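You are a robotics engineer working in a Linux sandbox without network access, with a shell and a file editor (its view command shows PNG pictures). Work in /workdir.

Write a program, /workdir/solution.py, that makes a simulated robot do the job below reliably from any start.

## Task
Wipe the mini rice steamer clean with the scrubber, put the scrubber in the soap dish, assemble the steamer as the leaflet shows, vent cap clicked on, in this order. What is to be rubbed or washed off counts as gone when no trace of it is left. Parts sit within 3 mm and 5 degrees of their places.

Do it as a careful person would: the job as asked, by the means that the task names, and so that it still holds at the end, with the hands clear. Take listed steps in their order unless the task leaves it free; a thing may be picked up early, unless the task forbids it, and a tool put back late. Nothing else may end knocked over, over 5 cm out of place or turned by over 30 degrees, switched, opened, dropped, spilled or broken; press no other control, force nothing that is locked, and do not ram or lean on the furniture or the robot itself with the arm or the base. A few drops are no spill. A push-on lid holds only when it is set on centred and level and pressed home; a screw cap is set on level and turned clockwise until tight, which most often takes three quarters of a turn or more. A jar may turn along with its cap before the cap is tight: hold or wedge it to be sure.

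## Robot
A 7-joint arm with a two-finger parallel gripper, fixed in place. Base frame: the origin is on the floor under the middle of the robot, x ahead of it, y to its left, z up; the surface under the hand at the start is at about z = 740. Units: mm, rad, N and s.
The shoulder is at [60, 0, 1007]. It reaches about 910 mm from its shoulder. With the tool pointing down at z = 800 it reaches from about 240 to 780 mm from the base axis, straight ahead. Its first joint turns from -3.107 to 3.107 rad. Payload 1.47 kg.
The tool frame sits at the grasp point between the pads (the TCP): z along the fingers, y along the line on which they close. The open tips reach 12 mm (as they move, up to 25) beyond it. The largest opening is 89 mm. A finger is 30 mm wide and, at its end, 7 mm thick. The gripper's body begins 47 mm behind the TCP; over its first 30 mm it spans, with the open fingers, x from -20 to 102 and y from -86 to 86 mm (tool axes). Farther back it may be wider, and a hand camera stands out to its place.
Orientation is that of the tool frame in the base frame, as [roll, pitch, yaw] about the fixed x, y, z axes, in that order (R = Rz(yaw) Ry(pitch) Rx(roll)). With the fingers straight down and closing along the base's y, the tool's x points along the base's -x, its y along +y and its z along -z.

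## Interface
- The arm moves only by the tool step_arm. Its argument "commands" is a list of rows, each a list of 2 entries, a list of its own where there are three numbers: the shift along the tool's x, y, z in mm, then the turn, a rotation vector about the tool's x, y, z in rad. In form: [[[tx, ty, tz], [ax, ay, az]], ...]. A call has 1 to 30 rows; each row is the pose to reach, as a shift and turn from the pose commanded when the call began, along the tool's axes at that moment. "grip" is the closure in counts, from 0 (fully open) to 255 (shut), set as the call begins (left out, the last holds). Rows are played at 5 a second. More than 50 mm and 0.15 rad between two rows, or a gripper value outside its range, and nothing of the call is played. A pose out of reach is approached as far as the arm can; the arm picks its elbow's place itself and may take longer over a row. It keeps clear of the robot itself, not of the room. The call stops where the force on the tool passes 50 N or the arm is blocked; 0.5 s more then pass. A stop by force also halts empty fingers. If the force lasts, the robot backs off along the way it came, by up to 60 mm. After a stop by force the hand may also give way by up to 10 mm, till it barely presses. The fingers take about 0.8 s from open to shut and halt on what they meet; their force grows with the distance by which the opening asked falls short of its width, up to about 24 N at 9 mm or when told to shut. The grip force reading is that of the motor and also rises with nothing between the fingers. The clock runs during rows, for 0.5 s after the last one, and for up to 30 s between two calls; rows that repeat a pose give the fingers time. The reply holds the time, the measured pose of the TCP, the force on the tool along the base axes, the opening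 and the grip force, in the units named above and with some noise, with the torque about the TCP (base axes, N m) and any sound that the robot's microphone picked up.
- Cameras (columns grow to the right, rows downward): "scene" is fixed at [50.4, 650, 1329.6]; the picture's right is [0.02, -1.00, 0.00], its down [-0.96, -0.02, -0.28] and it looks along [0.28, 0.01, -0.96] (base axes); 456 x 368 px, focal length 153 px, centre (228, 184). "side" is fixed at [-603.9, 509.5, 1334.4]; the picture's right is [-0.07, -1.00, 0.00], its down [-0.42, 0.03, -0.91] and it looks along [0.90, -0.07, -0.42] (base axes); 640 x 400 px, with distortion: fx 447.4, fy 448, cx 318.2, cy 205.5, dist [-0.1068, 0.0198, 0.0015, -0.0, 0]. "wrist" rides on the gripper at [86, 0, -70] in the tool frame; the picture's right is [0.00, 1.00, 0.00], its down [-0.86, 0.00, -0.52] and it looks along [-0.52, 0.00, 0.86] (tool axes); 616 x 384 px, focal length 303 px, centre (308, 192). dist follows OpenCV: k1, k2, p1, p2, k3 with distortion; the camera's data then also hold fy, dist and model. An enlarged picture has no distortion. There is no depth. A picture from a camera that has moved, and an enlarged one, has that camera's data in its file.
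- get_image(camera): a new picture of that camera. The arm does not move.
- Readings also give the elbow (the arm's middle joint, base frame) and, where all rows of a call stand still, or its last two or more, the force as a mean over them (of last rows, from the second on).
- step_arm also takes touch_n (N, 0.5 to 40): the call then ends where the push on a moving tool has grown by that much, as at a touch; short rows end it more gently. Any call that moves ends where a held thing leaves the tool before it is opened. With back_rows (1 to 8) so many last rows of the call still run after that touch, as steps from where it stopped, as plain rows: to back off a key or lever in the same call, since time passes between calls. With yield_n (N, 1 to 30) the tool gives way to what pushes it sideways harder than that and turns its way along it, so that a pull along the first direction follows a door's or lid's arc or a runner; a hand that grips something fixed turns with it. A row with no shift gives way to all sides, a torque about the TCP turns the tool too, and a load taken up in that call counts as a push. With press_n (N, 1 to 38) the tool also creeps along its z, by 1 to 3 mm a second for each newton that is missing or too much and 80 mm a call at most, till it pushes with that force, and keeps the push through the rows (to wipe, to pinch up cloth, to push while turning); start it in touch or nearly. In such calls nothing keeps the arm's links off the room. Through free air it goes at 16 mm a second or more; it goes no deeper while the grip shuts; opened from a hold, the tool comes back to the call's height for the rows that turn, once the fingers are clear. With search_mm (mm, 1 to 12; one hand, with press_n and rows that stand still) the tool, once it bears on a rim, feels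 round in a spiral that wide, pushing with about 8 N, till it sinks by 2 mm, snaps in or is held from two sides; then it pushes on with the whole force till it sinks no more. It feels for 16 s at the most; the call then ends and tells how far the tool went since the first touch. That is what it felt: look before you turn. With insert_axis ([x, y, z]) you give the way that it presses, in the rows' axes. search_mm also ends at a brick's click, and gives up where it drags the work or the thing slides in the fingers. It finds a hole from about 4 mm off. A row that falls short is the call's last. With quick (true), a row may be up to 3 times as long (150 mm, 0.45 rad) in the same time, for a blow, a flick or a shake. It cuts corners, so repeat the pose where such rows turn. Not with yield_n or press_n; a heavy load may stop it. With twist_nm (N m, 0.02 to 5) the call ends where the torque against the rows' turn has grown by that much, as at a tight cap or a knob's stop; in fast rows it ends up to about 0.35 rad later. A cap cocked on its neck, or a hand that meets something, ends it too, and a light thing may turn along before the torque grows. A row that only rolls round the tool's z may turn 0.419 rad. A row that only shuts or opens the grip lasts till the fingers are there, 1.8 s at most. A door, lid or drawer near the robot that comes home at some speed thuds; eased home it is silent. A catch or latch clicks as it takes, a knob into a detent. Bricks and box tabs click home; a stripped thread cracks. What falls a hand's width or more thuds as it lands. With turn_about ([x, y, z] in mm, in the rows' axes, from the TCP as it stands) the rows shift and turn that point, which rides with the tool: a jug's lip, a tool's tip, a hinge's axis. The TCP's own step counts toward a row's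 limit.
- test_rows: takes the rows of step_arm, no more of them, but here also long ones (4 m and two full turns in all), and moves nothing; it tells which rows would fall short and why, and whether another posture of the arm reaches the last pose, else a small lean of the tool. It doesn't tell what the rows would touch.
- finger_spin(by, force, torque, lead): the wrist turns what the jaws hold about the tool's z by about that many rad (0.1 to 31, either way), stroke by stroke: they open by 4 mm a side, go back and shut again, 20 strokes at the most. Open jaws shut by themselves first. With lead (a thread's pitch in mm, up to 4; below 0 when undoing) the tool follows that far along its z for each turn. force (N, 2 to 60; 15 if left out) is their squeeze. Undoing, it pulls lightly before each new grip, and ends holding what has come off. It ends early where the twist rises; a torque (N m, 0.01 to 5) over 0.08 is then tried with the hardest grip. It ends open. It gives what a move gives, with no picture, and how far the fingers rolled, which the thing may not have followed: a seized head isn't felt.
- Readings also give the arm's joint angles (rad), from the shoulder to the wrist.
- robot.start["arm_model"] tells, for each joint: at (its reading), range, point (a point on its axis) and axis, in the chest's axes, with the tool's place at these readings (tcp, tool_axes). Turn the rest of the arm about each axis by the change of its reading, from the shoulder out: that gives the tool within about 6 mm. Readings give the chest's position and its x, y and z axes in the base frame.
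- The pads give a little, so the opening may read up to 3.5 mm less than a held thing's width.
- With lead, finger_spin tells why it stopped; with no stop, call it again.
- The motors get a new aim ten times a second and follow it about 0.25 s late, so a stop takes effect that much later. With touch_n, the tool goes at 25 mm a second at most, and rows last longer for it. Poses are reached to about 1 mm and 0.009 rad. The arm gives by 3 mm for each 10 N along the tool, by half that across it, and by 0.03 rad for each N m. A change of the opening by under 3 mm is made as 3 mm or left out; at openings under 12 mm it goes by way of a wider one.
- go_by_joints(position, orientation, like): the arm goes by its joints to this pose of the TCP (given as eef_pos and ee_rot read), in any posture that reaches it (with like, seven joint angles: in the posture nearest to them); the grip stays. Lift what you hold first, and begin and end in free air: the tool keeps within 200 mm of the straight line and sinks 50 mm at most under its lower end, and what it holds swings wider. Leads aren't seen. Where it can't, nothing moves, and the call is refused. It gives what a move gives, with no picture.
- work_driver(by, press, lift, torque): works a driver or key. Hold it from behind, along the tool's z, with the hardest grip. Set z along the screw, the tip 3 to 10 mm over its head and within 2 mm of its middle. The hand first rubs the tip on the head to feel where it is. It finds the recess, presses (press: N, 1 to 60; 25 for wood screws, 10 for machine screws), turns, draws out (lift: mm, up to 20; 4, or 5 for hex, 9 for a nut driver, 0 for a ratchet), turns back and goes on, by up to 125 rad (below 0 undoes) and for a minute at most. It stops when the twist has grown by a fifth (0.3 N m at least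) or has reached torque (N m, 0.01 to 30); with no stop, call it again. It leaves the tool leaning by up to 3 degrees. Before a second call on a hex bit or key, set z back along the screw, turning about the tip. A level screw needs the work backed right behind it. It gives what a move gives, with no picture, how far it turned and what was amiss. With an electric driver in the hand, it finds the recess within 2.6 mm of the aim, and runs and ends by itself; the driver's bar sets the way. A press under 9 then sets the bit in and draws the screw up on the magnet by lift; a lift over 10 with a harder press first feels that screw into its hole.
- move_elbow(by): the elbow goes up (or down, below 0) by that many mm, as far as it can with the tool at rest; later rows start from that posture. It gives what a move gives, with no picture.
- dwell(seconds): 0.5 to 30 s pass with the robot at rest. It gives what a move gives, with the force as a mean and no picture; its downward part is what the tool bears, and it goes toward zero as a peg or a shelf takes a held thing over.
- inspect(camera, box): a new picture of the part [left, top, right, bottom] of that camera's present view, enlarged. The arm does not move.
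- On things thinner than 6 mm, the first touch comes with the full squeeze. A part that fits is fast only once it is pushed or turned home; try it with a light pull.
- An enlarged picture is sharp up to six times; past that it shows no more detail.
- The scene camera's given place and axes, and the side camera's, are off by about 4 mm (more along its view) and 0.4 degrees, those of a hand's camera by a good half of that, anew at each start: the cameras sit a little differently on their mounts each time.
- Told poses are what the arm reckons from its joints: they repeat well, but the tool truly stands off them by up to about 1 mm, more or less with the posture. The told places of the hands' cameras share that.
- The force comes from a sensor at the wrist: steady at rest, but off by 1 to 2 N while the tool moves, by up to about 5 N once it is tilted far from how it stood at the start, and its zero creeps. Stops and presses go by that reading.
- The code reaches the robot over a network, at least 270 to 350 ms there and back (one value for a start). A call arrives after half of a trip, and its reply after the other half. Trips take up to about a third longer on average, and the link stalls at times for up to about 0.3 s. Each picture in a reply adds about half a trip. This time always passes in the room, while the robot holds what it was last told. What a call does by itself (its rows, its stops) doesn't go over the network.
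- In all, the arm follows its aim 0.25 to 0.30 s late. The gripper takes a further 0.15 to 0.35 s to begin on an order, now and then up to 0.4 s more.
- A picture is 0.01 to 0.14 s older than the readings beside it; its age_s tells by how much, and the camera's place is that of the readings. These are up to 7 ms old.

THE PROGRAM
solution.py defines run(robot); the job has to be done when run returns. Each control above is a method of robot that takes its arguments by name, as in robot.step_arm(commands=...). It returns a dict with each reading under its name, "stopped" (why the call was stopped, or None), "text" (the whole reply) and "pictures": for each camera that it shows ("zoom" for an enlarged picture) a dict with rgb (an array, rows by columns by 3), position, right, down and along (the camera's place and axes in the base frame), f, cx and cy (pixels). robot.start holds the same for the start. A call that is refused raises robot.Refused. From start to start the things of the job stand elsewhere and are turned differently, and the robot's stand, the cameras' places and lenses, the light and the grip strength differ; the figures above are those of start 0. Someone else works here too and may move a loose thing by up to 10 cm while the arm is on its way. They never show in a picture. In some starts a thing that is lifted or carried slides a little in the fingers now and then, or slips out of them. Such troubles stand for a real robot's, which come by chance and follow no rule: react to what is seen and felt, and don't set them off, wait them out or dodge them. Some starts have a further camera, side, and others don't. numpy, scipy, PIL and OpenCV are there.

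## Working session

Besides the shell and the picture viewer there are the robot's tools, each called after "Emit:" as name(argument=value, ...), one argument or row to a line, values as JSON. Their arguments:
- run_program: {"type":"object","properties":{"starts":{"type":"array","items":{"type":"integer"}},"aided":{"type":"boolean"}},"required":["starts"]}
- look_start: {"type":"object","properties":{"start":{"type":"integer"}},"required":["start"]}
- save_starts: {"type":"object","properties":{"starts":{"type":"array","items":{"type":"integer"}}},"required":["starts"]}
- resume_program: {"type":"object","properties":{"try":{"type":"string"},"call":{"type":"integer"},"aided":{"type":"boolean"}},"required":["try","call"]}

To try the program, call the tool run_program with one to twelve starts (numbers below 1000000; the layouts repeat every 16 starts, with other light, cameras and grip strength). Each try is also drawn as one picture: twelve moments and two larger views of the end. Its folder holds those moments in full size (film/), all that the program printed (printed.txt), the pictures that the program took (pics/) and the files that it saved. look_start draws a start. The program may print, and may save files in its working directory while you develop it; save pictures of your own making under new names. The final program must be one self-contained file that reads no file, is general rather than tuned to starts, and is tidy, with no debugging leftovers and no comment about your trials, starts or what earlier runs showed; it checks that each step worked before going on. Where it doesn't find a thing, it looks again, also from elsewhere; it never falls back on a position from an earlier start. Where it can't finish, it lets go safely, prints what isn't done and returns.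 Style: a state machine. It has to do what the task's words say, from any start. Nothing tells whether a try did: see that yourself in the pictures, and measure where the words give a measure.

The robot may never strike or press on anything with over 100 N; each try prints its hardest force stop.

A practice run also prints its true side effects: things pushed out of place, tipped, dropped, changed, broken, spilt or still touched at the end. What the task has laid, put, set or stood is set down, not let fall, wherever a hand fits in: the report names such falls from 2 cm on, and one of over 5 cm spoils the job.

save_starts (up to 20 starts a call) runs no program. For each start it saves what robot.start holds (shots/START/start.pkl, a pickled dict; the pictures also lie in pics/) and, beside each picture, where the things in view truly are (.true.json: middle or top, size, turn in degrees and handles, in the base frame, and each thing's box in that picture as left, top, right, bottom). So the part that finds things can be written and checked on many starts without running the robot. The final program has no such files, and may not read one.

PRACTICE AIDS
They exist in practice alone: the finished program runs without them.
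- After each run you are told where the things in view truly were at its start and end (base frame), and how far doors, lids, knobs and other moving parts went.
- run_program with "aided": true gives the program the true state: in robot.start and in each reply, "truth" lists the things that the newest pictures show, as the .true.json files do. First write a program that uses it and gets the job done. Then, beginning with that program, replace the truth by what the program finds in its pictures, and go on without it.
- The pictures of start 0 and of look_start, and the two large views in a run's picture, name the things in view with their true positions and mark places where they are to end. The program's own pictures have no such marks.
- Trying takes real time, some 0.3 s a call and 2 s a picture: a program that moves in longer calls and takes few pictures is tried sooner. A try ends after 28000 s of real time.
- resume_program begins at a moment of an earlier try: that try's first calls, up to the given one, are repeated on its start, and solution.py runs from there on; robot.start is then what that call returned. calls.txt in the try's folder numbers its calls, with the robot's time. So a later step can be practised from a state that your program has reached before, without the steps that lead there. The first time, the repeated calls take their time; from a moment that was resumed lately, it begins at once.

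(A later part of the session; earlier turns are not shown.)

```bash
cd /workdir && cat src/00* src/10_geometry.py src/20_shapes.py
```

```text
import collections
import contextlib
import dataclasses
import enum
import functools
import re

import cv2
import numpy as np
from scipy.ndimage import median_filter
from scipy.spatial import ConvexHull
from scipy.spatial.transform import Rotation

# ---------------------------------------------------------------------------------------
# Geometry. Lengths are in mm, angles in rad, and a pose is a 4 x 4 matrix.
# ---------------------------------------------------------------------------------------

PI = np.pi
UP = np.array([0.0, 0.0, 1.0])


def wrap(angle):
    return (angle + PI) % (2 * PI) - PI


def unit(v):
    return v / np.maximum(np.linalg.norm(v, axis=-1, keepdims=True), 1e-9)


def heading(v):
    return np.arctan2(v[1], v[0])


def level(angle):
    """The level unit vector with that heading."""
    return np.array([np.cos(angle), np.sin(angle), 0.0])


def pose(position=(0, 0, 0), turn=(0, 0, 0)):
    T = np.eye(4)
    T[:3, :3] = Rotation.from_rotvec(turn).as_matrix()
    T[:3, 3] = position
    return T


def upright(position, yaw=0.0):
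    return pose(position, UP * yaw)


def inverse(T):
    out = np.eye(4)
    out[:3, :3] = T[:3, :3].T
    out[:3, 3] = -T[:3, :3].T @ T[:3, 3]
    return out


def apply(T, points):
    return np.asarray(points, float) @ T[:3, :3].T + T[:3, 3]


def turn_of(T):
    return Rotation.from_matrix(T[:3, :3]).as_rotvec()


def shifted(T, by):
    return pose(by) @ T


def raised(T, by):
    return shifted(T, UP * by)


def backed(tool, by):
    """The tool's pose raised within the plane of its pads."""
    way = UP - tool[:3, 1] * tool[2, 1]
    return shifted(tool, way * by / way[2])


def yaw_of(T):
    return heading(T[:3, 0])


def tilt_of(T):
    return np.arccos(np.clip(T[2, 2], -1, 1))


def swing(a, b):
    """The shortest turn that takes the unit vector a to b."""
    axis = np.cross(a, b)
    return unit(axis) * np.arctan2(np.linalg.norm(axis), a @ b)


def tool_pose(position, yaw, lean=(0, 0, 0)):
    """Fingers down and the camera's side toward yaw, then turned by the level vector lean."""
    return pose(position, lean) @ pose(turn=UP * yaw) @ pose(turn=(PI, 0, 0))


def lean_and_yaw(tool):
    lean = swing(-UP, tool[:3, 2])
    return lean, yaw_of(pose(turn=-lean) @ tool)


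def lean_toward(direction, angle):
    """The lean that points the fingers toward that heading by that angle."""
    return np.cross(level(direction), UP) * angle


def distance(a, b):
    return np.linalg.norm(a[:3, 3] - b[:3, 3])


def angle_between(a, b):
    return np.linalg.norm(turn_of(inverse(a) @ b))


# ---------------------------------------------------------------------------------------
# The shapes of the things. Each has its origin in the middle of its foot, z up.
# ---------------------------------------------------------------------------------------

def circle(radius, z, at=(0, 0)):
    angles = np.linspace(0, 2 * PI, 72 if radius > 30 else 36, endpoint=False)
    return np.c_[at[0] + radius * np.cos(angles), at[1] + radius * np.sin(angles),
                 np.full(len(angles), z)]


def lathe(*profile, at=(0, 0)):
    """The points of a round body, from its (radius, z) pairs."""
    return np.vstack([circle(radius, z, at) for radius, z in profile])


def rectangle(x0, x1, y0, y1, z):
    return np.array([[x0, y0, z], [x1, y0, z], [x1, y1, z], [x0, y1, z]], float)


def block(x0, x1, y0, y1, z0, z1):
    return np.vstack([rectangle(x0, x1, y0, y1, z0), rectangle(x0, x1, y0, y1, z1)])


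def rounded(half_x, half_y, radius, z):
    points = circle(radius, z)
    quadrant = np.sign(np.roll(points, -1, 0) + points)[:, :2]
    points[:, :2] += quadrant * [half_x - radius, half_y - radius]
    return points


def slab(half_outline, thickness):
    """A flat upright piece, from the (y, z) pairs of half of its outline."""
    return np.array([[x * thickness / 2, side * y, z] for y, z in half_outline
                     for side in (1, -1) for x in (1, -1)])


def ball(centre, radius):
    rings = [(radius * np.cos(a), radius * np.sin(a)) for a in np.radians(range(-75, 90, 30))]
    return lathe(*rings)[::3] + centre


class Solid:
    """A convex body. If opaque it hides what lies behind it; if outlined its outline shows."""

    def __init__(self, *points, outlined=True, opaque=True):
        points = np.vstack(points)
        hull = ConvexHull(points)
        self.points, self.faces = points[hull.vertices], points[hull.simplices]
        self.planes = np.unique(hull.equations.round(4), axis=0)
        self.outlined, self.opaque = outlined, opaque

    def hides(self, points, eye, margin):
        """Which points cannot be seen from eye, with the body grown by margin."""
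        if not self.opaque:
            return np.zeros(len(points), bool)
        a = points @ self.planes[:, :3].T + self.planes[:, 3] - margin
        b = self.planes[:, :3] @ eye + self.planes[:, 3] - margin
        t = a / np.where(np.abs(a - b) < 1e-9, 1e-9, a - b)
        enter = np.where(a > b, t, 0).max(axis=1)
        leave = np.where(a < b, t, 1).min(axis=1)
        return np.maximum(enter, 0) < np.minimum(leave, 1)

    def distances(self, points):
        return (points @ self.planes[:, :3].T + self.planes[:, 3]).max(axis=1)

    def skin(self):
        """Points all over the surface, some 6 mm apart."""
        a, b, c = self.faces.transpose(1, 0, 2)
        areas = np.linalg.norm(np.cross(b - a, c - a), axis=1) / 2
        chance = np.random.default_rng(0)
        chosen = chance.choice(len(areas), int(areas.sum() / 36), p=areas / areas.sum())
        weights = chance.dirichlet(np.ones(3), len(chosen))
        return np.vstack([self.points, np.einsum('nk,nkx->nx', weights, self.faces[chosen])])


def bulk(*points):
    """A body whose outline is too soft or too faint to go by."""
    return Solid(*points, outlined=False)


def wall(inner, outer, z0, z1):
    """A ring wall, in convex pieces."""
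    rings = [circle(radius, z)[::6] for radius in (inner / np.cos(PI / 12), outer) for z in (z0, z1)]
    return [bulk(*[ring[[i - 1, i]] for ring in rings]) for i in range(12)]


class Rim:
    """A sharp closed edge. With a window, it shows only through that other loop; with near,
    only on the side toward the camera. bright is 1 or -1 where its inner side is the brighter
    or the darker one."""

    def __init__(self, points, bright=0, window=None, near=False):
        self.points, self.bright, self.window, self.near = points, bright, window, near


class Shape:
    """spots: for each colour, points that show it. symmetry: how often the shape repeats in a
    turn (0: round). shade: what a change of brightness counts at its edges, beside one of hue.
    hollow: the radius of the opening in its top. rests: the turns about its y with which it
    can rest on the table, the usual one first."""

    def __init__(self, name, solids, rims=(), spots=None, symmetry=0, shade=0.5, hollow=0, rests=(0,)):
        self.name, self.solids, self.rims, self.hollow = name, solids, rims, hollow
        self.spots = {colour: np.array(points, float) for colour, points in (spots or {}).items()}
        self.symmetry, self.shade = symmetry, shade
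        self.points = np.vstack([solid.points for solid in solids])
        self.radius = np.hypot(self.points[:, 0], self.points[:, 1]).max()
        self.height = self.points[:, 2].max()
        self.size = max(self.radius, self.height / 2)
        self.middle = UP * self.height / 2
        self.rests = [pose(turn=(0, angle, 0)) @ pose(-self.middle) for angle in rests]
        self.rests = [raised(rest, -apply(rest, self.points)[:, 2].min()) for rest in self.rests]

    def skin(self):
        points = np.vstack([solid.skin() for solid in self.solids if solid.opaque])
        return points[np.hypot(points[:, 0], points[:, 1]) >= self.hollow]


DECK_Z, PLATE_Z = 120.5, 45.2
WELL_RADIUS, PLATE_RADIUS = 69.5, 55.8

# The steamer's x points to the pocket for the drip cup, its y to the fork for the lid's tab.
STEAMER = Shape(
    'steamer',
    [bulk(lathe((80, 6), (91, 30), (91, DECK_Z - 1))),
     bulk(block(89, 124.3, -29.8, 29.8, 55.5, 78.7)),
     bulk(block(-30, 30, -99, -85, 25, 85)),
     Solid(block(-118.5, -94, -19.5, 19.5, 53.3, 55.5)),
     Solid(block(-102.3, -98.9, -10.8, 10.8, 55.5, 87.9), rectangle(-101.5, -100.5, -6.2, 6.2, 96.1)),
     bulk(block(-18.5, -13, 93.3, 106, 112, 138)), bulk(block(13, 18.5, 93.3, 106, 112, 138))],
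    [Rim(circle(WELL_RADIUS, DECK_Z), -1), Rim(circle(91.7, 126.1)),
     Rim(rectangle(-18.5, -15.9, 93.3, 106, 143.2), 1), Rim(rectangle(15.9, 18.5, 93.3, 106, 143.2), 1),
     Rim(rectangle(94.1, 121.7, -27, 27, 78.7), -1), Rim(rectangle(85, 124.3, -29.8, 29.8, 78.7), 1)],
    {'cream': circle(79, DECK_Z)[::6], 'dark': circle(64, DECK_Z)[::6]},
    symmetry=1, shade=0.8, hollow=WELL_RADIUS)

SCRUBBER = Shape(
    'scrubber',
    [Solid(lathe((8, 86.5), (11.8, 91.9), (11.8, 124.6), (8.1, 129.3))),
     Solid(lathe((8, 26), (8, 87.5))),
     Solid(lathe((22.7, 0), (22.9, 13), (22.9, 18.7), (8, 30)))],
    spots={'green': [(0, 0, z) for z in (35, 65, 100, 115, 128)]}, shade=0.25)

DISH = Shape(
    'soap dish', [Solid(rounded(52.5, 32.1, 16.5, 0), rounded(55, 35.1, 16.5, 12.4))],
    spots={'yellow': [(x, y, 6) for x in (-40, 0, 40) for y in (-20, 20)]}, symmetry=2, shade=0.2)

POT = Shape(
    'pot', [bulk(lathe((58, 0), (67, 9), (67, 84))), Solid(lathe((73.6, 84.1), (73.6, 86.4)))],
    [Rim(circle(64.8, 86.4), -1)],
    {'dark': lathe((69, 86.4), (50, 86.4), (25, 86.4))[::9]}, shade=0.8, hollow=64.8)

BASKET = Shape(
    'basket', [Solid(lathe((72.8, 31.9), (72.8, 34.4))), bulk(lathe((50, 0), (62, 32)))],
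    [Rim(circle(60.4, 34.4), -1), Rim(circle(7.9, 34.4), 1)],
    {'white': np.vstack([circle(66.5, 34.4)[::6], [(0, 0, 34.4)]])}, shade=0.8, hollow=60.4)

RING = Shape(
    'sealing ring',
    [Solid(lathe((83.7, 0), (85.4, 1.7), (85.4, 14.4), (83.7, 16.1)), opaque=False),
     *wall(77, 84.5, 1, 15)],
    [Rim(circle(76.2, 14), window=circle(76.3, 1.8)), Rim(circle(76.2, 1.8), window=circle(76.3, 14))],
    {'orange': circle(80.8, 14)[::6]}, shade=0.2)

# The lid's y points to its tab.
SOCKET, HANDLE_Y = (0, 41.9), -16.4
LID = Shape(
    'lid',
    [Solid(lathe((92, 5.2), (91.7, 15.5), (89, 20.2), (82, 24), (70, 27), (40, 30.5), (5, 31.5))),
     Solid(block(-11.6, 11.6, 88, 105.2, 5.8, 12.8)),
     Solid(*[ball((side * x, HANDLE_Y, z), 6.8) for x, z in ((24, 56.5), (31, 49), (34.5, 32))
             for side in (1, -1)]),
     bulk(lathe((14.3, 28), (14.3, 40.3), at=SOCKET))],
    [Rim(circle(11.5, 40.6, SOCKET), -1), Rim(circle(14.3, 40.6, SOCKET), 1)],
    {'cream': lathe((80, 24), (58, 28))[::6]}, symmetry=1, shade=0.7)

VALVE = Shape(
    'valve', [Solid(lathe((7.8, 0), (9.22, 1.4), (9.22, 19.3), (7.9, 20.6)))],
    spots={'red': [(0, 0, 10), (3, 0, 18), (-3, 0, 18)]}, shade=0.2)

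CAP = Shape(
    'vent cap', [Solid(lathe((18.9, 0), (18.9, 26.6)))], [Rim(circle(18.9, 26.6))],
    {'grey': circle(15, 26.6)[::6]})

CUP = Shape(
    'drip cup', [Solid(rounded(11.3, 25.1, 4.4, 1), rounded(10, 23, 4.4, 0), rounded(12.9, 25.8, 4.4, 47.8))],
    [Rim(rounded(11.2, 24.1, 2.7, 47.8), -1, near=True), Rim(rounded(12.8, 25.7, 4.4, 47.8), 1, near=True)],
    spots={'teal': [(0, y, z) for y in (-16, 0, 16) for z in (15, 32)]}, symmetry=2, shade=0.3)

# The holder's x points to its channel, which takes the steamer's rail.
HOLDER = Shape(
    'paddle holder',
    [Solid(block(-11.6, 3.15, -29.8, 29.8, 0, 54.4)),
     bulk(block(3.15, 11.1, 12.2, 14.9, 0, 54.4)), Solid(block(8.25, 11.1, 5.5, 14.9, 0, 54.4)),
     bulk(block(3.15, 11.1, -14.9, -12.2, 0, 54.4)), Solid(block(8.25, 11.1, -14.9, -5.5, 0, 54.4))],
    [Rim(rectangle(-8.9, 0.25, -27, 27, 54.4), -1), Rim(rectangle(-11.6, 3.15, -29.8, 29.8, 54.4), 1),
     Rim(rectangle(8.25, 11.1, 5.5, 14.9, 54.4), 1), Rim(rectangle(8.25, 11.1, -14.9, -5.5, 54.4), 1)],
    {'slate': [(-4, y, z) for y in (-20, 0, 20) for z in (30, 52)]}, symmetry=1, shade=0.7)

# The paddle stands on the tip of its blade, as it does in the holder.
PADDLE = Shape(
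    'paddle',
    [Solid(slab([(13.7, -0.3), (17.9, 1.2), (21.6, 4.7), (24.7, 10), (24.7, 56), (23, 59), (8, 74)], 4.4)),
     Solid(slab([(7.6, 69.5), (9.5, 151), (8, 156), (4.6, 159)], 11.2))],
    spots={'white': [(0, 0, 15), (0, 14, 35), (0, -14, 35)] + [(0, 0, z) for z in (55, 90, 120, 148)]},
    symmetry=2, rests=[PI / 2])


def fingertip(gap):
    """How far the fingers reach beyond the TCP at an opening."""
    return 25 - 13 * (max(gap - 15, 0) / 74) ** 2.3


@functools.cache
def hand(gap, whole=True):
    """The gripper in the tool's frame, or its fingers alone."""
    tip, y = fingertip(gap), gap / 2
    knuckle_y, knuckle_z = 53 + 0.39 * gap, -35 - 0.38 * gap
    solids = []
    for side in ([1, 1, 1], [1, -1, 1]):
        solids += [
            bulk(block(-15, 15, y, y + 6.5, tip - 42, tip) * side),
            bulk(rectangle(-15, 15, y + 1, y + 12.5, tip - 10) * side,
                 rectangle(-15, 15, y + 1, y + 14, tip - 30) * side),
            bulk(rectangle(-15, 15, y + 1, y + 14, tip - 30) * side,
                 block(-15, 15, y + 2, y + 22, tip - 50, tip - 38) * side),
            bulk(rectangle(-9, 9, y + 2, y + 22, tip - 38) * side, rectangle(-9, 9, 20, 50, -75) * side,
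                 block(-9, 9, knuckle_y - 5, knuckle_y, knuckle_z - 8, knuckle_z + 5) * side)]
    if whole:
        solids += [bulk(rectangle(-24, 24, -51, 51, -47), block(-45, 45, -60, 60, -260, -160)),
                   bulk(block(-54, -25, -18, 18, -122, -80)),
                   bulk(block(72, 108, -14, 14, -100, -60), rectangle(30, 40, -5, 5, -130))]
    return Shape('hand', solids)

cat: 'src/00*': No such file or directory
```

```bash
cd /workdir && cat src/30_vision.py
```

```text
# ---------------------------------------------------------------------------------------
# Seeing: a shape's edges are projected into a picture and drawn onto the edges there.
# ---------------------------------------------------------------------------------------

# log(red / green), log(blue / green), the spread round them, the least and most brightness
COLOURS = {
    'green': (-0.65, -0.52, 0.35, 30, 999), 'yellow': (0.16, -0.90, 0.35, 70, 999),
    'orange': (0.64, -0.45, 0.38, 60, 999), 'red': (0.95, -0.04, 0.42, 45, 999),
    'teal': (-0.40, 0.18, 0.17, 45, 200), 'cream': (0.04, -0.15, 0.09, 115, 999),
    'white': (0.00, -0.06, 0.08, 110, 999), 'grey': (-0.04, 0.01, 0.12, 55, 190),
    'slate': (-0.04, 0.02, 0.16, 15, 190), 'dark': (0.00, -0.03, 0.20, 0, 105),
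    'blue': (-0.38, 0.46, 0.22, 35, 999), 'wood': (0.15, -0.32, 0.13, 45, 999)}


def hues(rgb):
    log = np.log(rgb + 5)
    return np.stack([log[..., 0] - log[..., 1], log[..., 2] - log[..., 1]], axis=-1)


def likeness(rgb, colour):
    """From 0 to 1: how well each pixel matches the named colour."""
    red, blue, spread, dimmest, brightest = COLOURS[colour]
    away = np.linalg.norm(hues(rgb) - np.float32([red, blue]), axis=-1) / spread
    value = rgb.max(axis=-1)
    return np.clip(2.2 - 1.7 * away, 0, 1) * (value >= dimmest) * (value <= brightest)


def white_balance(rgb):
    """Gains for red, green and blue that give the table its usual colour."""
    rgb = cv2.blur(rgb.astype(np.float32), (5, 5))
    seen, wood = hues(rgb)[rgb.max(axis=-1) > 50], np.array(COLOURS['wood'][:2])
    found = wood
    for within in (0.22, 0.12, 0.08):
        near = np.linalg.norm(seen - found, axis=1) < within
        if near.mean() > 0.05:
            found = np.median(seen[near], axis=0)
    red, blue = np.exp(wood - found)
    return np.float32([red, 1, blue])


class View:
    """A picture, its camera's pose, and the (shape, pose) pairs known to be in the way."""

    def __init__(self, picture, camera, gains=1.0, screens=()):
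        self.rgb = cv2.GaussianBlur(picture['rgb'].astype(np.float32), (0, 0), 0.8) * gains
        self.camera, self.screens = camera, list(screens)
        self.focal = picture['f']
        self.centre = np.array([picture['cx'], picture['cy']]) - 0.5

    def project(self, points):
        local = apply(inverse(self.camera), points)
        depth = np.maximum(local[..., 2], 1.0)
        return local[..., :2] / depth[..., None] * self.focal + self.centre, depth

    def on_plane(self, pixels, z):
        rays = np.c_[(np.atleast_2d(pixels) - self.centre) / self.focal,
                     np.ones(len(np.atleast_2d(pixels)))] @ self.camera[:3, :3].T
        eye = self.camera[:3, 3]
        return eye + rays * ((z - eye[2]) / np.minimum(rays[:, 2:], -1e-3))

    def shows(self, points, margin=1.5):
        pixels, depth = self.project(points)
        seen = (depth > 25) & (pixels > 3).all(1) & (pixels < np.array(self.rgb.shape[1::-1]) - 4).all(1)
        for shape, where in self.screens:
            local = inverse(where)
            for solid in shape.solids:
                seen &= ~solid.hides(apply(local, points), apply(local, self.camera[:3, 3]), margin)
        return seen

    def sample(self, pixels, image=None):
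        pixels = pixels.astype(np.float32)
        return cv2.remap(self.rgb if image is None else image, pixels[..., 0], pixels[..., 1],
                         cv2.INTER_LINEAR, borderMode=cv2.BORDER_REPLICATE)


def channels(rgb, shade):
    """Brightness, red against green and blue against both."""
    return rgb @ np.array([[shade / 3, 0.7, -0.35], [shade / 3, -0.7, -0.35],
                           [shade / 3, 0, 0.7]], np.float32)


def along_loop(loop, spacing):
    """Evenly spaced points on a closed line, and its direction at each."""
    steps = np.roll(loop, -1, 0) - loop
    lengths = np.linalg.norm(steps, axis=1)
    ends = np.cumsum(lengths)
    count = max(16, int(ends[-1] / spacing))
    at = (np.arange(count) + 0.5) * ends[-1] / count
    i = np.searchsorted(ends, at)
    directions = unit(steps[i])
    return loop[i] + directions * (at - ends[i] + lengths[i])[:, None], directions


def inside(polygon, pixels):
    polygon = polygon.astype(np.float32)
    return np.array([cv2.pointPolygonTest(polygon, (float(u), float(v)), False) >= 0
                     for u, v in pixels])


def edges(shape, where, view, spacing=None):
    """The shape's edge points that the view should show, their directions and their signs."""
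    spacing = spacing or shape.size / 18
    eye = apply(inverse(where), view.camera[:3, 3])
    parts = []
    for solid in shape.solids:
        pixels, depth = view.project(apply(where, solid.points))
        if solid.outlined and depth.min() > 5:
            order = cv2.convexHull(pixels.astype(np.float32), returnPoints=False)[:, 0]
            parts.append((*along_loop(solid.points[order], spacing), Rim(None)))
    parts += [(*along_loop(rim.points, spacing), rim) for rim in shape.rims]
    found = [np.zeros((0, 7))]
    for points, directions, rim in parts:
        if rim.window is None:
            seen = np.ones(len(points), bool)
            for solid in shape.solids:
                seen &= ~solid.hides(points, eye, -0.35)
        else:
            seen = inside(view.project(apply(where, rim.window))[0],
                          view.project(apply(where, points))[0])
        if rim.near:
            seen &= (np.cross(directions, UP) * unit(eye - points)).sum(axis=1) > 0.05
        found.append(np.c_[points, directions, np.full(len(points), rim.bright)][seen])
    found = np.vstack(found)
    found = found[view.shows(apply(where, found[:, :3]))]
    return found[:, :3], found[:, 3:6], found[:, 6]


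def normals_in(view, where, points, directions):
    """The pixels of edge points, their depths, and the normals that point out of a rim."""
    pixels, depth = view.project(apply(where, points))
    tangents = unit(view.project(apply(where, points + 0.1 * directions))[0] - pixels)
    return pixels, depth, tangents[:, ::-1] * [-1, 1]


def match(shape, where, view, reach):
    """Finds the picture's edge within reach of each of the shape's edge points.
    Gives the points, the pixels found, the normals, and which were found at all."""
    points, directions, bright = edges(shape, where, view)
    if len(points) < 8:
        return np.zeros((0, 3)), np.zeros((0, 2)), np.zeros((0, 2)), np.zeros(0, bool)
    pixels, depth, normals = normals_in(view, where, points, directions)
    span = max(2.5, reach * view.focal / np.median(depth))
    offsets = np.arange(-np.ceil(span) - 1.5, np.ceil(span) + 1.6, 0.5)
    across = pixels[:, None] + normals[:, None] * offsets[:, None]
    aside = normals[:, None, ::-1] * [1, -1]
    profile = channels(sum(view.sample(across + k * aside) for k in (-1.5, 0, 1.5)) / 3, shape.shade)
    slope = (profile[:, 4:] - profile[:, :-4]) / 2
    strength = np.linalg.norm(slope, axis=2) * (slope[..., 0] * bright[:, None] <= 0)
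    before, here, after = strength[:, :-2], strength[:, 1:-1], strength[:, 2:]
    offsets = offsets[3:-3]
    worth = np.sqrt(here) * ((here > before) & (here >= after) & (here > 2.0)) \
        * np.exp(-0.7 * (offsets / span) ** 2)
    pick = (np.arange(len(points)), worth.argmax(axis=1))
    a, b, c = before[pick], here[pick], after[pick]
    offset = offsets[pick[1]] + 0.25 * (a - c) / np.minimum(a - 2 * b + c, -1e-6)
    found = worth[pick] > 0
    return points, pixels + normals * np.where(found, offset, 0)[:, None], normals, found


class Fit:
    """A pose with the share of the edge points that agree with it, and their number."""

    def __init__(self, where, share, count):
        self.pose, self.share, self.count = where, share, count

    def good(self, share=0.6):
        return self.share >= share and self.count >= 25


def misses(view, where, points, targets, normals):
    """How far each point lies from its edge, in mm at the point."""
    pixels, depth = view.project(apply(where, points))
    return ((pixels - targets) * normals).sum(1) * depth / view.focal


def all_misses(views, where, matches):
    return np.concatenate([misses(view, where, points[found], targets[found], normals[found])
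                           for view, (points, targets, normals, found) in zip(views, matches)])


def adjust(residuals, spread, start, scale, worth=60):
    """Robust least squares for parameters that are expected within spread of zero.
    The residuals count as that many independent ones at most."""
    x, free = start.copy(), np.flatnonzero(spread)
    for _ in range(4):
        r = residuals(x)
        J = np.stack([(residuals(x + 1e-3 * spread * (np.arange(len(x)) == i)) - r) / 1e-3
                      for i in free], axis=1)
        weights = min(1, worth / max(len(r), 1)) / (scale ** 2 * (1 + (r / scale) ** 2) ** 2)
        x[free] -= spread[free] * np.linalg.solve(
            (J.T * weights) @ J + np.eye(len(free)), (J.T * weights) @ r + x[free] / spread[free])
    return x


def fit(shape, guess, views, spread, reach, pivot=None):
    """Refines a pose. spread: how far it may shift along and turn about the pivot's axes."""
    pivot = upright(apply(guess, shape.middle)) if pivot is None else pivot
    rest, spread = inverse(pivot) @ guess, np.array(spread, float)

    def placed(x):
        return pivot @ pose(x[:3], x[3:]) @ rest

    x = np.zeros(6)
    for within in [r for r in (reach, reach, reach / 2, reach / 4) if r > 1.2] + [1.2, 0.8]:
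        matches = [match(shape, placed(x), view, within) for view in views]
        x = adjust(lambda y: all_misses(views, placed(y), matches), spread, x, max(0.35, within / 2.5))
    count = sum(len(m[0]) for m in matches)
    grain = max(np.linalg.norm(view.camera[:3, 3] - placed(x)[:3, 3]) / view.focal for view in views)
    agreeing = (np.abs(all_misses(views, placed(x), matches)) < 0.4 + 0.7 * grain).sum()
    return Fit(placed(x), agreeing / max(count, 1), count)


def turned(shape, where, yaw):
    """The pose turned about the vertical through the shape's middle."""
    middle = apply(where, shape.middle)
    return upright(middle, yaw) @ shifted(where, -middle)


def scan(shape, guesses, view, reach, plane=((1, 0, 0), (0, 1, 0))):
    """Shifts each guess to the best place within reach in a plane; the best of them first."""
    pixel = view.project(apply(guesses[0], shape.middle))[1] / view.focal
    step = max(reach / 8, pixel, 1.0)
    image = cv2.GaussianBlur(channels(view.rgb, shape.shade), (0, 0), 0.6 * step / pixel)
    slopes = [cv2.Sobel(image, cv2.CV_32F, *axis) * (step / pixel / 8) for axis in ((1, 0), (0, 1))]
    grid = np.arange(-(reach // step), reach // step + 1) * step
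    shifts = np.stack(np.meshgrid(grid, grid), axis=-1).reshape(-1, 2) @ np.array(plane, float)
    ranked = []
    for where in guesses:
        points, directions, _ = edges(shape, where, view, min(shape.size / 9, 5))
        if len(points) < 8:
            ranked.append((-np.inf, where))
            continue
        normals = normals_in(view, where, points, directions)[2].astype(np.float32)
        pixels = view.project(apply(where, points) + shifts[:, None])[0]
        du, dv = (view.sample(pixels, s) for s in slopes)
        nu, nv = normals[:, :1], normals[:, 1:]
        across = np.linalg.norm(du * nu + dv * nv, axis=2)
        along = np.linalg.norm(du * nv - dv * nu, axis=2)
        scores = (np.tanh(np.maximum(across - along, 0) / 10) - 0.25).sum(axis=1)
        ranked.append((scores.max(), shifted(where, shifts[scores.argmax()])))
    return [where for _, where in sorted(ranked, key=lambda pair: -pair[0])]


def colour_share(shape, where, view):
    """How well the shape's spots show their colours."""
    share = 1.0
    for colour, spots in shape.spots.items():
        spots = apply(where, spots)
        spots = spots[view.shows(spots, 0)]
        share *= likeness(view.sample(view.project(spots)[0][None]), colour).mean() if len(spots) else 0
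    return share


def candidates(shape, rest, view, z):
    """Places at height z where the colours are those of the shape, with bare ground round it."""
    height, width = view.rgb.shape[:2]
    corners = view.on_plane([(0, 0), (width, 0), (0, height), (width, height)], z)
    low = np.maximum(corners.min(axis=0), view.camera[:3, 3] - 600)
    high = np.minimum(corners.max(axis=0), view.camera[:3, 3] + 600)
    grid = np.stack(np.meshgrid(np.arange(low[0], high[0], 4), np.arange(low[1], high[1], 4), [z]),
                    axis=-1).reshape(-1, 3)
    images = {colour: likeness(view.rgb, colour).astype(np.float32)
              for colour in (*shape.spots, 'wood', 'blue')}
    ground = np.maximum(images['wood'], images['blue'])

    def shown(image, places, offsets):
        pixels = view.project(places[:, None] + offsets)[0]
        within = ((pixels > 0) & (pixels < [width, height])).all(axis=2)
        return within * np.vstack([view.sample(pixels[i:i + 30000], image)
                                   for i in range(0, len(pixels), 30000)])

    points = apply(rest, shape.points)
    sides = circle(1, 0)[::3]
    outline = points[(points @ sides.T).argmax(axis=0)] * [1, 1, 0] + 7 * sides
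    found = [np.zeros((0, 5))]
    for yaw in np.arange(24) * PI / 12 if shape.radius < 85 and not looks_round(shape, rest) else [0]:
        turn, places, scores = upright((0, 0, 0), yaw), grid, np.ones(len(grid))
        for colour, spots in shape.spots.items():
            if len(places):
                scores = scores * shown(images[colour], places, apply(turn @ rest, spots)).mean(axis=1)
                places, scores = places[scores > 0.45], scores[scores > 0.45]
        if len(places):
            bare = np.maximum(*[shown(ground, places, apply(turn, outline) + UP * level_z)
                                for level_z in (0, points[:, 2].max())])
            found.append(np.c_[scores ** 2 * bare.mean(axis=1), places, np.full(len(places), yaw)])
    found, best = np.vstack(found), []
    while len(best) < 3 and len(found) and found[:, 0].max() > 0.15:
        _, *place, yaw = found[found[:, 0].argmax()]
        best.append(upright(place, yaw) @ rest)
        found = found[np.linalg.norm(found[:, 1:4] - place, axis=1) > max(shape.size, 25)]
    return best


def looks_round(shape, rest):
    return shape.symmetry == 0 and tilt_of(rest) < 0.1


def share_in_view(shape, where, view):
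    return view.shows(apply(where, shape.skin[::5]), 0).mean()


def best_fit(shape, starts, view, spread, pivot=None):
    """The best of the fits from several first guesses."""
    fits = [fit(shape, where, [view], spread, 3, pivot) for where in starts]
    if not any(found.good(0.85) for found in fits):
        fits += [fit(shape, found.pose, [view], spread, 7, pivot) for found in fits]
    return max(fits, key=lambda found: (found.share - 0.3) * found.count ** 0.5)


def fit_resting(shape, guess, view, reach):
    """Fits a shape that rests as the guess does, within reach of it but turned any way."""
    spread = (8, 8, 2.5, 0, 0, 0)
    if looks_round(shape, guess):
        return best_fit(shape, scan(shape, [guess], view, reach), view, spread)
    count = 36
    if shape.radius > 85:  # round but for small marks, so its middle can be found first
        guess = best_fit(shape, scan(shape, [guess], view, reach), view, spread).pose
        reach, count = 0, 120
    starts = []
    for where in scan(shape, [turned(shape, guess, 2 * PI * k / count) for k in range(count)], view, reach):
        if len(starts) < 3 and all(angle_between(where, other) > 0.5 for other in starts):
            starts.append(where)
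    return best_fit(shape, starts, view, spread[:5] + (0.15,))


def detect(shape, rest, view, z):
    """The fits of a shape that rests in that way at about height z, anywhere in the view."""
    fits = [fit_resting(shape, guess, view, 10) for guess in candidates(shape, rest, view, z)]
    return [found for found in fits if found.good(0.7) and colour_share(shape, found.pose, view) > 0.6
            and share_in_view(shape, found.pose, view) > 0.85]
```

```bash
cd /workdir && cat src/40_arm.py src/50_plan.py
```

```text
# ---------------------------------------------------------------------------------------
# The arm
# ---------------------------------------------------------------------------------------

class Chain:
    """The arm's joints, to tell which poses it reaches and in what posture."""

    def __init__(self, start):
        model = start['arm_model']
        chest = np.eye(4)
        chest[:3, :3], chest[:3, 3] = np.transpose(start['chest axes']), start['chest position']
        self.at = np.array(model['at'])
        self.low, self.high = np.transpose(model['range'])
        self.low[3], self.low[5] = 0.6, -0.3  # never stretched out, the wrist never bent back
        self.points = apply(chest, model['point'])
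        self.axes = unit(np.array(model['axis']) @ chest[:3, :3].T)
        self.tool = chest @ pose(model['tcp'],
                                 Rotation.from_matrix(np.transpose(model['tool_axes'])).as_rotvec())
        self.shoulder = self.points[0]

    def azimuth(self, point):
        return heading(point - self.shoulder)

    def radius(self, point):
        return np.hypot(*(point - self.shoulder)[:2])

    def forward(self, joints):
        """The tool's pose and its Jacobian."""
        turns = Rotation.from_rotvec(self.axes * (joints - self.at)[:, None]).as_matrix()
        T, points, axes = np.eye(4), np.zeros((7, 3)), np.zeros((7, 3))
        for i in range(7):
            points[i], axes[i] = apply(T, self.points[i]), T[:3, :3] @ self.axes[i]
            T[:3, 3] += T[:3, :3] @ (self.points[i] - turns[i] @ self.points[i])
            T[:3, :3] = T[:3, :3] @ turns[i]
        T = T @ self.tool
        return T, np.vstack([np.cross(axes, T[:3, 3] - points).T, axes.T])

    def solve(self, tool, joints, fixed):
        """Joint angles for a pose, from a first guess of which one joint stays as it is."""
        joints, free = np.array(joints, float), np.arange(7) != fixed
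        scale = np.array([1, 1, 1, 250, 250, 250])
        for _ in range(40):
            T, J = self.forward(joints)
            miss = np.r_[tool[:3, 3] - T[:3, 3], turn_of(tool @ inverse(T))] * scale
            if np.abs(miss).max() < 0.3:
                return np.r_[joints[:6], wrap(joints[6])]
            J = J[:, free] * scale[:, None]
            step = J.T @ np.linalg.solve(J @ J.T + 10 * np.eye(6), miss)
            joints[free] += step * min(1, 0.4 / np.abs(step).max())
        return None

    def posture(self, tool, margin=0.0):
        """Joint angles for a pose, the elbow as upright as the wrist's range allows, or None."""
        azimuth = self.azimuth(tool[:3, 3])
        joints = self.solve(tool, [azimuth, 0.1, 0, 1.7, 0, 1.35, azimuth - lean_and_yaw(tool)[1]], 2)
        limit = self.high[6] - 0.12
        if joints is not None and abs(joints[6]) > limit:
            joints = self.solve(tool, np.r_[joints[:6], np.sign(joints[6]) * limit], 6)
        if joints is None or np.minimum(joints - self.low, self.high - joints).min() < margin:
            return None
        return joints


class Trouble(Exception):
    """A step did not go as it should have."""


class Arm:
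    OPEN = 88.9

    def __init__(self, robot):
        self.robot, self.chain, self.sounds = robot, Chain(robot.start), []
        self.note(robot.start)

    def note(self, reply):
        """Keeps the readings, and tells whether the call ran to its end."""
        self.tool = pose(reply['eef_pos'], Rotation.from_euler('xyz', reply['ee_rot']).as_rotvec())
        self.joints, self.force = np.array(reply['joint angles']), np.array(reply['force'])
        self.gap, self.rested, self.stopped = reply['finger_gap'], False, bool(reply.get('stopped'))
        self.sounds += re.findall(r'heard: *(.*)', reply.get('text', ''))
        return not self.stopped

    def rest(self):
        if not self.rested:
            self.note(self.robot.dwell(seconds=0.5))
            self.rested = True

    def is_at(self, target):
        return distance(self.tool, target) < 8 and angle_between(self.tool, target) < 0.04

    def play(self, poses, **options):
        """Goes through the poses, a row each. False if it was stopped or fell short."""
        for first in range(0, len(poses), 30):
            batch = poses[first:first + 30]
            local = [inverse(self.tool) @ T for T in batch]
            rows = [[T[:3, 3].tolist(), turn_of(T).tolist()] for T in local]
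            if not (self.note(self.robot.step_arm(commands=rows, **options)) and self.is_at(batch[-1])):
                return False
        return True

    def slide(self, target, step=30.0, **options):
        """Goes along a straight line, by step mm in each row."""
        shift, turn = target[:3, 3] - self.tool[:3, 3], turn_of(inverse(self.tool) @ target)
        count = int(max(np.linalg.norm(shift) / step, np.linalg.norm(turn) / 0.09)) + 1
        return self.play([shifted(self.tool, shift * share) @ pose(turn=turn * share)
                          for share in np.arange(1, count + 1) / count], **options)

    def move(self, target, step=30.0):
        """A straight move through free air. One that begins under load takes a second go."""
        if not self.slide(target, step) and (self.stopped or not self.slide(target, step)):
            raise Trouble('the arm did not get through')

    def align(self, target):
        """A short move that is corrected till the readings agree with it."""
        for _ in range(2):
            if distance(self.tool, target) < 0.9 and angle_between(self.tool, target) < 0.008:
                return
            self.move(target, 10)
            self.rest()

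    def arc(self, target, joints, step):
        """Poses that lead round the shoulder to the target, the wrist unwinding on the way."""
        ends = []
        for tool, roll in ((self.tool, self.joints[6]), (target, joints[6])):
            place, (lean, yaw) = tool[:3, 3], lean_and_yaw(tool)
            azimuth = self.chain.azimuth(place)
            ends.append(np.r_[azimuth, self.chain.radius(place), place[2],
                              azimuth - roll - wrap(azimuth - yaw - roll),
                              apply(upright((0, 0, 0), -yaw), lean)])
        change = ends[1] - ends[0]
        length = np.linalg.norm(change[:3] * [max(ends[0][1], ends[1][1]), 1, 1])
        count = int(max(length / step, (abs(change[3]) + np.linalg.norm(change[4:])) / 0.09)) + 1
        return [tool_pose(self.chain.shoulder * [1, 1, 0] + level(azimuth) * radius + UP * z,
                          yaw, apply(upright((0, 0, 0), yaw), lean))
                for azimuth, radius, z, yaw, *lean
                in ends[0] + np.outer(np.arange(1, count + 1) / count, change)]

    def swing_to(self, target, step=35.0):
        """A long move through free air, which ends in about the planned posture."""
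        joints = self.chain.posture(target)
        if joints is None:
            raise Trouble('a pose is out of reach')
        if abs(self.joints[2] * self.joints[1]) > 0.2:
            self.note(self.robot.move_elbow(by=150))
        if self.play(self.arc(target, joints, step)) and np.abs(joints - self.joints)[3:].max() < 0.3:
            return
        if not self.stopped:
            with contextlib.suppress(self.robot.Refused):
                self.note(self.robot.go_by_joints(
                    position=target[:3, 3].tolist(), like=joints.tolist(),
                    orientation=Rotation.from_matrix(target[:3, :3]).as_euler('xyz').tolist()))
        if self.stopped or not self.is_at(target):
            raise Trouble('the arm did not get through')

    def set_gap(self, gap):
        counts = int(np.clip(round((self.OPEN - gap) / self.OPEN * 255), 0, 255))
        self.play([self.tool] * 4, grip=counts)


def camera_pose(picture):
    T = np.eye(4)
    T[:3] = np.transpose([picture[key] for key in ('right', 'down', 'along', 'position')])
    return T


class Camera:
    """The camera on the wrist."""

    def __init__(self, robot, arm):
        self.robot, self.arm, self.gains = robot, arm, 1.0
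        self.blank = robot.start['pictures']['wrist']
        self.mount = inverse(arm.tool) @ camera_pose(self.blank)

    def view_of(self, picture, screens):
        fingers = (hand(round(self.arm.gap), whole=False), self.arm.tool)
        return View(picture, self.arm.tool @ self.mount, self.gains, [fingers, *screens])

    def wide(self, screens=(), balance=False):
        self.arm.rest()
        picture = self.robot.get_image(camera='wrist')['pictures']['wrist']
        if balance:
            self.gains = white_balance(picture['rgb'])
        return self.view_of(picture, screens)

    def close_up(self, points, margin, screens=()):
        """A picture enlarged to show the points, and margin mm round them."""
        self.arm.rest()
        frame = self.view_of(self.blank, ())
        pixels, depth = frame.project(points)
        size, border = np.array(frame.rgb.shape[1::-1]), (margin * frame.focal / depth)[:, None]
        low = np.clip((pixels - border).min(axis=0), 0, size - 64)
        high = np.clip((pixels + border).max(axis=0), low + 64, size)
        if ((high - low) / size).max() > 0.85:
            return self.wide(screens)
        box = [int(edge) for edge in (*low, *high)]
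        return self.view_of(self.robot.inspect(camera='wrist', box=box)['pictures']['zoom'], screens)

    def aim(self, point, away, yaw, lean):
        """The tool's pose that has the camera look at a point from so far away."""
        tool = tool_pose((0, 0, 0), yaw, lean_toward(yaw, lean))
        camera = tool @ self.mount
        return shifted(tool, point - away * camera[:3, 2] - camera[:3, 3])

    def calibrate(self, shape, guess, views):
        """Finds how the camera truly sits, from several views of one upright thing.
        Gives that thing's fit."""
        cameras = [view.camera for view in views]
        spread = np.array([2.5, 2.5, 5, 0.006, 0.006, 0.006, 8, 8, 8, 0.05])
        alone = [best_fit(shape, scan(shape, [guess], view, 16), view, (8, 8, 6, 0, 0, 0.03)) for view in views]
        matches = [match(shape, found.pose, view, 1.2) for found, view in zip(alone, views)]

        def placed(x):
            for view, camera in zip(views, cameras):
                view.camera = camera @ pose(x[:3], x[3:6])
            return shifted(turned(shape, guess, x[9]), x[6:9])

        x = np.zeros(10)
        for scale in (10, 3, 1, 0.5, 0.35):
            x = adjust(lambda y: all_misses(views, placed(y), matches), spread, x, scale, 400)
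            if scale < 3:
                matches = [match(shape, placed(x), view, 2 * scale) for view in views]
        found = fit(shape, placed(x), views, (1, 1, 1, 0, 0, 0.01), 1)
        if found.good(0.8):
            self.mount = self.mount @ pose(x[:3], x[3:6])
        return found


# ---------------------------------------------------------------------------------------
# The parts: where the pads take each one, and where it goes
# ---------------------------------------------------------------------------------------

@dataclasses.dataclass(eq=False)
class Part:
    shape: Shape
    base: Shape          # the thing that takes it
    seat: np.ndarray     # its place in that thing's frame
    entry: float         # from how high over its place it can touch something
    pinch: tuple         # the point that the pads close on, along the part's y
    width: float         # the part's width there
    depth: float         # how far the pads reach below that point
    most_pitch: float = 0.5
    rolls: tuple = (0,)  # leans of the hand about the pads' level line that the part allows
    spare: float = 12.0  # how much wider than the part the fingers open to let it go
    drop: float = 0.0    # how far over its place the fingers meet something
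    play: float = 3.0    # how far from its place it may end
    clicks: bool = False
    sag: float = 0.0     # by how much it may tip when it is held by its rim

    @property
    def opening(self):
        return self.width + self.spare + 8

    @property
    def hover(self):
        """The height over its place at which it is clear however it hangs."""
        return self.entry + 25 + 100 * self.sag


# The pot is taken with the hand leaning, so that one finger props its wall under the flange.
PARTS = [
    Part(SCRUBBER, DISH, pose((0, 0, 4)), 10, (0, 0, 111), 23.6, 17, most_pitch=0.35, play=9),
    Part(POT, STEAMER, pose((0, 0, PLATE_Z)), 81, (0, 68.5, 85.2), 10.5, 16, most_pitch=0, rolls=(0.4,),
         spare=18, drop=9, sag=0.3),
    Part(BASKET, POT, pose((0, 0, 54.5)), 32, (0, 0, 25), 15.8, 9),
    Part(RING, STEAMER, pose((0, 0, DECK_Z + 0.5)), 15, (0, 80.2, 12.5), 10.5, 4, most_pitch=0.2,
         drop=5, sag=0.1),
    Part(LID, STEAMER, pose((0, 0, 130.5)), 13, (0, HANDLE_Y, 56.5), 13.6, 12,
         rolls=(0, 0.2, -0.2, 0.38, -0.38)),
    Part(VALVE, LID, pose((*SOCKET, 29.7)), 12, (0, 0, 16.5), 18.4, 4),
    Part(CAP, LID, pose((*SOCKET, 30)), 21, (0, 0, 18), 37.8, 9, clicks=True),
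    Part(CUP, STEAMER, pose((107.9, 0, 59.2)), 20, (0, 0, 38), 51.6, 9),
    Part(HOLDER, STEAMER, pose((-106.4, 0, 55.5)), 41, (-4.2, 0, 45), 59.6, 10),
    Part(PADDLE, HOLDER, pose((-4.3, 0, 3)), 52, (0, 0, 100), 17.5, 4.5, most_pitch=1.0)]


def grasp_pose(point, yaw, pitch, roll, depth, gap):
    """The tool's pose with the pads about a point, and their lowest corner depth below it."""
    side, slant = (1 if pitch >= 0 else -1), max(abs(pitch), 1e-6)
    middle = (min(depth / np.tan(slant), 30 * np.cos(slant)) - depth * np.tan(slant)) / 2
    return (tool_pose(point, yaw) @ pose(turn=(roll, 0, 0))
            @ pose((-side * middle, 0, depth), (0, pitch, 0)) @ pose((side * 15, 0, -fingertip(gap))))


def lean_of(tool):
    return np.arccos(np.clip(-tool[2, 2], -1, 1))


def cheapest(options):
    return min(options, key=lambda option: option[0], default=(np.inf, None))


class World:
    """Where the things are, and which poses of the hand that leaves free."""

    def __init__(self, chain):
        self.chain, self.table_z = chain, 740.0
        self.poses = {}      # of the shapes that have been found and are not in the hand
        self.placed = []     # the parts that are in their places
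        self.vacated = []    # (point, radius) of flat places where a part has stood
        self.area = None     # round the robot and the things; walls may stand beyond it

    def note_area(self):
        points = np.vstack([self.chain.shoulder + circle(150, 0)]
                           + [apply(where, shape.points) for shape, where in self.poses.items()])
        self.area = Solid(points * [1, 1, 0], points * [1, 1, 0] + UP * 3000)

    def others(self, *shapes):
        return [(shape, where) for shape, where in self.poses.items() if shape not in shapes]

    def update(self, shape, where):
        """Notes a new pose; what sits on the thing goes with it."""
        for part in self.placed:
            if part.base is shape:
                self.update(part.shape, where @ inverse(self.poses[shape]) @ self.poses[part.shape])
        self.poses[shape] = where

    def top(self):
        return max([self.table_z + 150] + [apply(where, shape.points)[:, 2].max()
                                           for shape, where in self.poses.items()])

    def clearance(self, mover, at, *ignored):
        """The least distance from a shape at a pose to the other things, up to 30 mm."""
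        least, local = 30.0, inverse(at)
        low, high = mover.points.min(axis=0) - least, mover.points.max(axis=0) + least
        for shape, where in self.others(*ignored):
            points = apply(local @ where, shape.skin)
            points = points[((points > low) & (points < high)).all(axis=1)]
            if len(points):
                least = min(least, *[solid.distances(points).min() for solid in mover.solids])
        return least

    def cost(self, tool, gap, lift, *ignored):
        """How awkward it is to come down by lift to a pose. Infinite where it can't be done."""
        gripper = hand(round(gap))
        points = apply(tool, gripper.points)
        beyond = self.area.distances(points).max()
        if lean_of(tool) > 1.0 or beyond > 150 or points[:, 2].min() < self.table_z + 0.5:
            return np.inf
        high = self.chain.posture(raised(tool, lift), 0.04)
        low = high if high is None else self.chain.posture(tool, 0.04)
        if low is None:
            return np.inf
        room = min(self.clearance(gripper, backed(tool, by), *ignored) for by in (0, 20, 45))
        if room < 1:
            return np.inf
        return (4 * lean_of(tool) ** 2 + 0.05 * low[6] ** 2 + 3 * max(0, 1 - room / 15) ** 2
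                + 3 * max(0, 0.9 - high[3]) + 4 * max(0, 0.3 - low[5]) + max(0, beyond / 50 - 1) ** 2)

    def grasps(self, part, where):
        """The tool's poses that would take the part at that pose, the most upright first."""
        found = []
        for turn in np.arange(24) * PI / 12 if part.shape.symmetry == 0 else [0]:
            frame = where @ upright((0, 0, 0), turn)
            if abs(frame[2, 1]) > 0.1:
                continue
            point = apply(frame, part.pinch)
            depth = min(part.depth, point[2] - apply(where, part.shape.points)[:, 2].min() - 1)
            for side in (1, -1) if part.shape.symmetry or part.pinch[1] else (1,):
                yaw = heading(frame[:3, 1]) + side * PI / 2
                found += [grasp_pose(point, yaw, pitch, side * roll, depth, part.width)
                          for pitch in (0, 0.17, -0.17, 0.33, -0.33, 0.47, 0.7, 0.85, 0.98)
                          for roll in part.rolls if abs(pitch) <= part.most_pitch]
        return sorted(found, key=lean_of)

    def seats(self, part):
        """The poses of the part in its place, in the frame of its base."""
        count = part.shape.symmetry or 24
        return [part.seat @ upright((0, 0, 0), 2 * PI * k / count) for k in range(count)]

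    def best_seat(self, part, held):
        """(cost, seat) for a part that has the pose held in the tool's frame."""
        options = []
        for seat in self.seats(part):
            goal = self.poses[part.base] @ seat
            tool = raised(goal, part.drop + 4) @ inverse(held)
            cost = self.cost(tool, part.width + 10, part.hover - part.drop, part.shape)
            outward = (goal - self.poses[STEAMER])[:3, 3] * [1, 1, 0]
            if np.linalg.norm(outward) > 80 and outward @ tool[:3, 0] < 0:
                cost += 2  # the camera would be over the lid, and not see the place
            options.append((cost, seat))
        return cheapest(options)

    def best_grasp(self, part, where, then):
        """(cost, tool's pose) to take the part, with the cost of what then is done with it."""
        best, later = (np.inf, None), {}
        for tool in self.grasps(part, where):
            if 4 * lean_of(tool) ** 2 >= best[0]:
                break
            held = inverse(tool) @ where
            key = tuple(held[:3, 2 if part.shape.symmetry == 0 else 0:].round(2).flat)
            cost = later.get(key, 0)
            if cost < best[0]:
                cost += self.cost(tool, part.opening, 100, part.shape)
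            if cost < best[0] and key not in later:
                later[key] = then(part, held)[0]
                cost += later[key]
            best = cheapest([best, (cost, tool)])
        return best

    def pauses(self, part):
        """(cost, pose) for free places from which the part could be taken to its own."""
        options = []
        for point, radius in self.vacated:
            for yaw in np.arange(12) * PI / 6 if radius > part.shape.size - 7 else []:
                where = upright(point, yaw) @ part.shape.rests[0]
                if self.clearance(part.shape, where, part.shape) > 15:
                    options.append((self.best_grasp(part, where, self.best_seat)[0], where))
        return sorted(options, key=lambda option: option[0])[:10]

    def best_pause(self, part, held, pauses):
        return cheapest([(cost + self.cost(where @ inverse(held), part.opening, 100, part.shape), where)
                         for cost, where in pauses])
```

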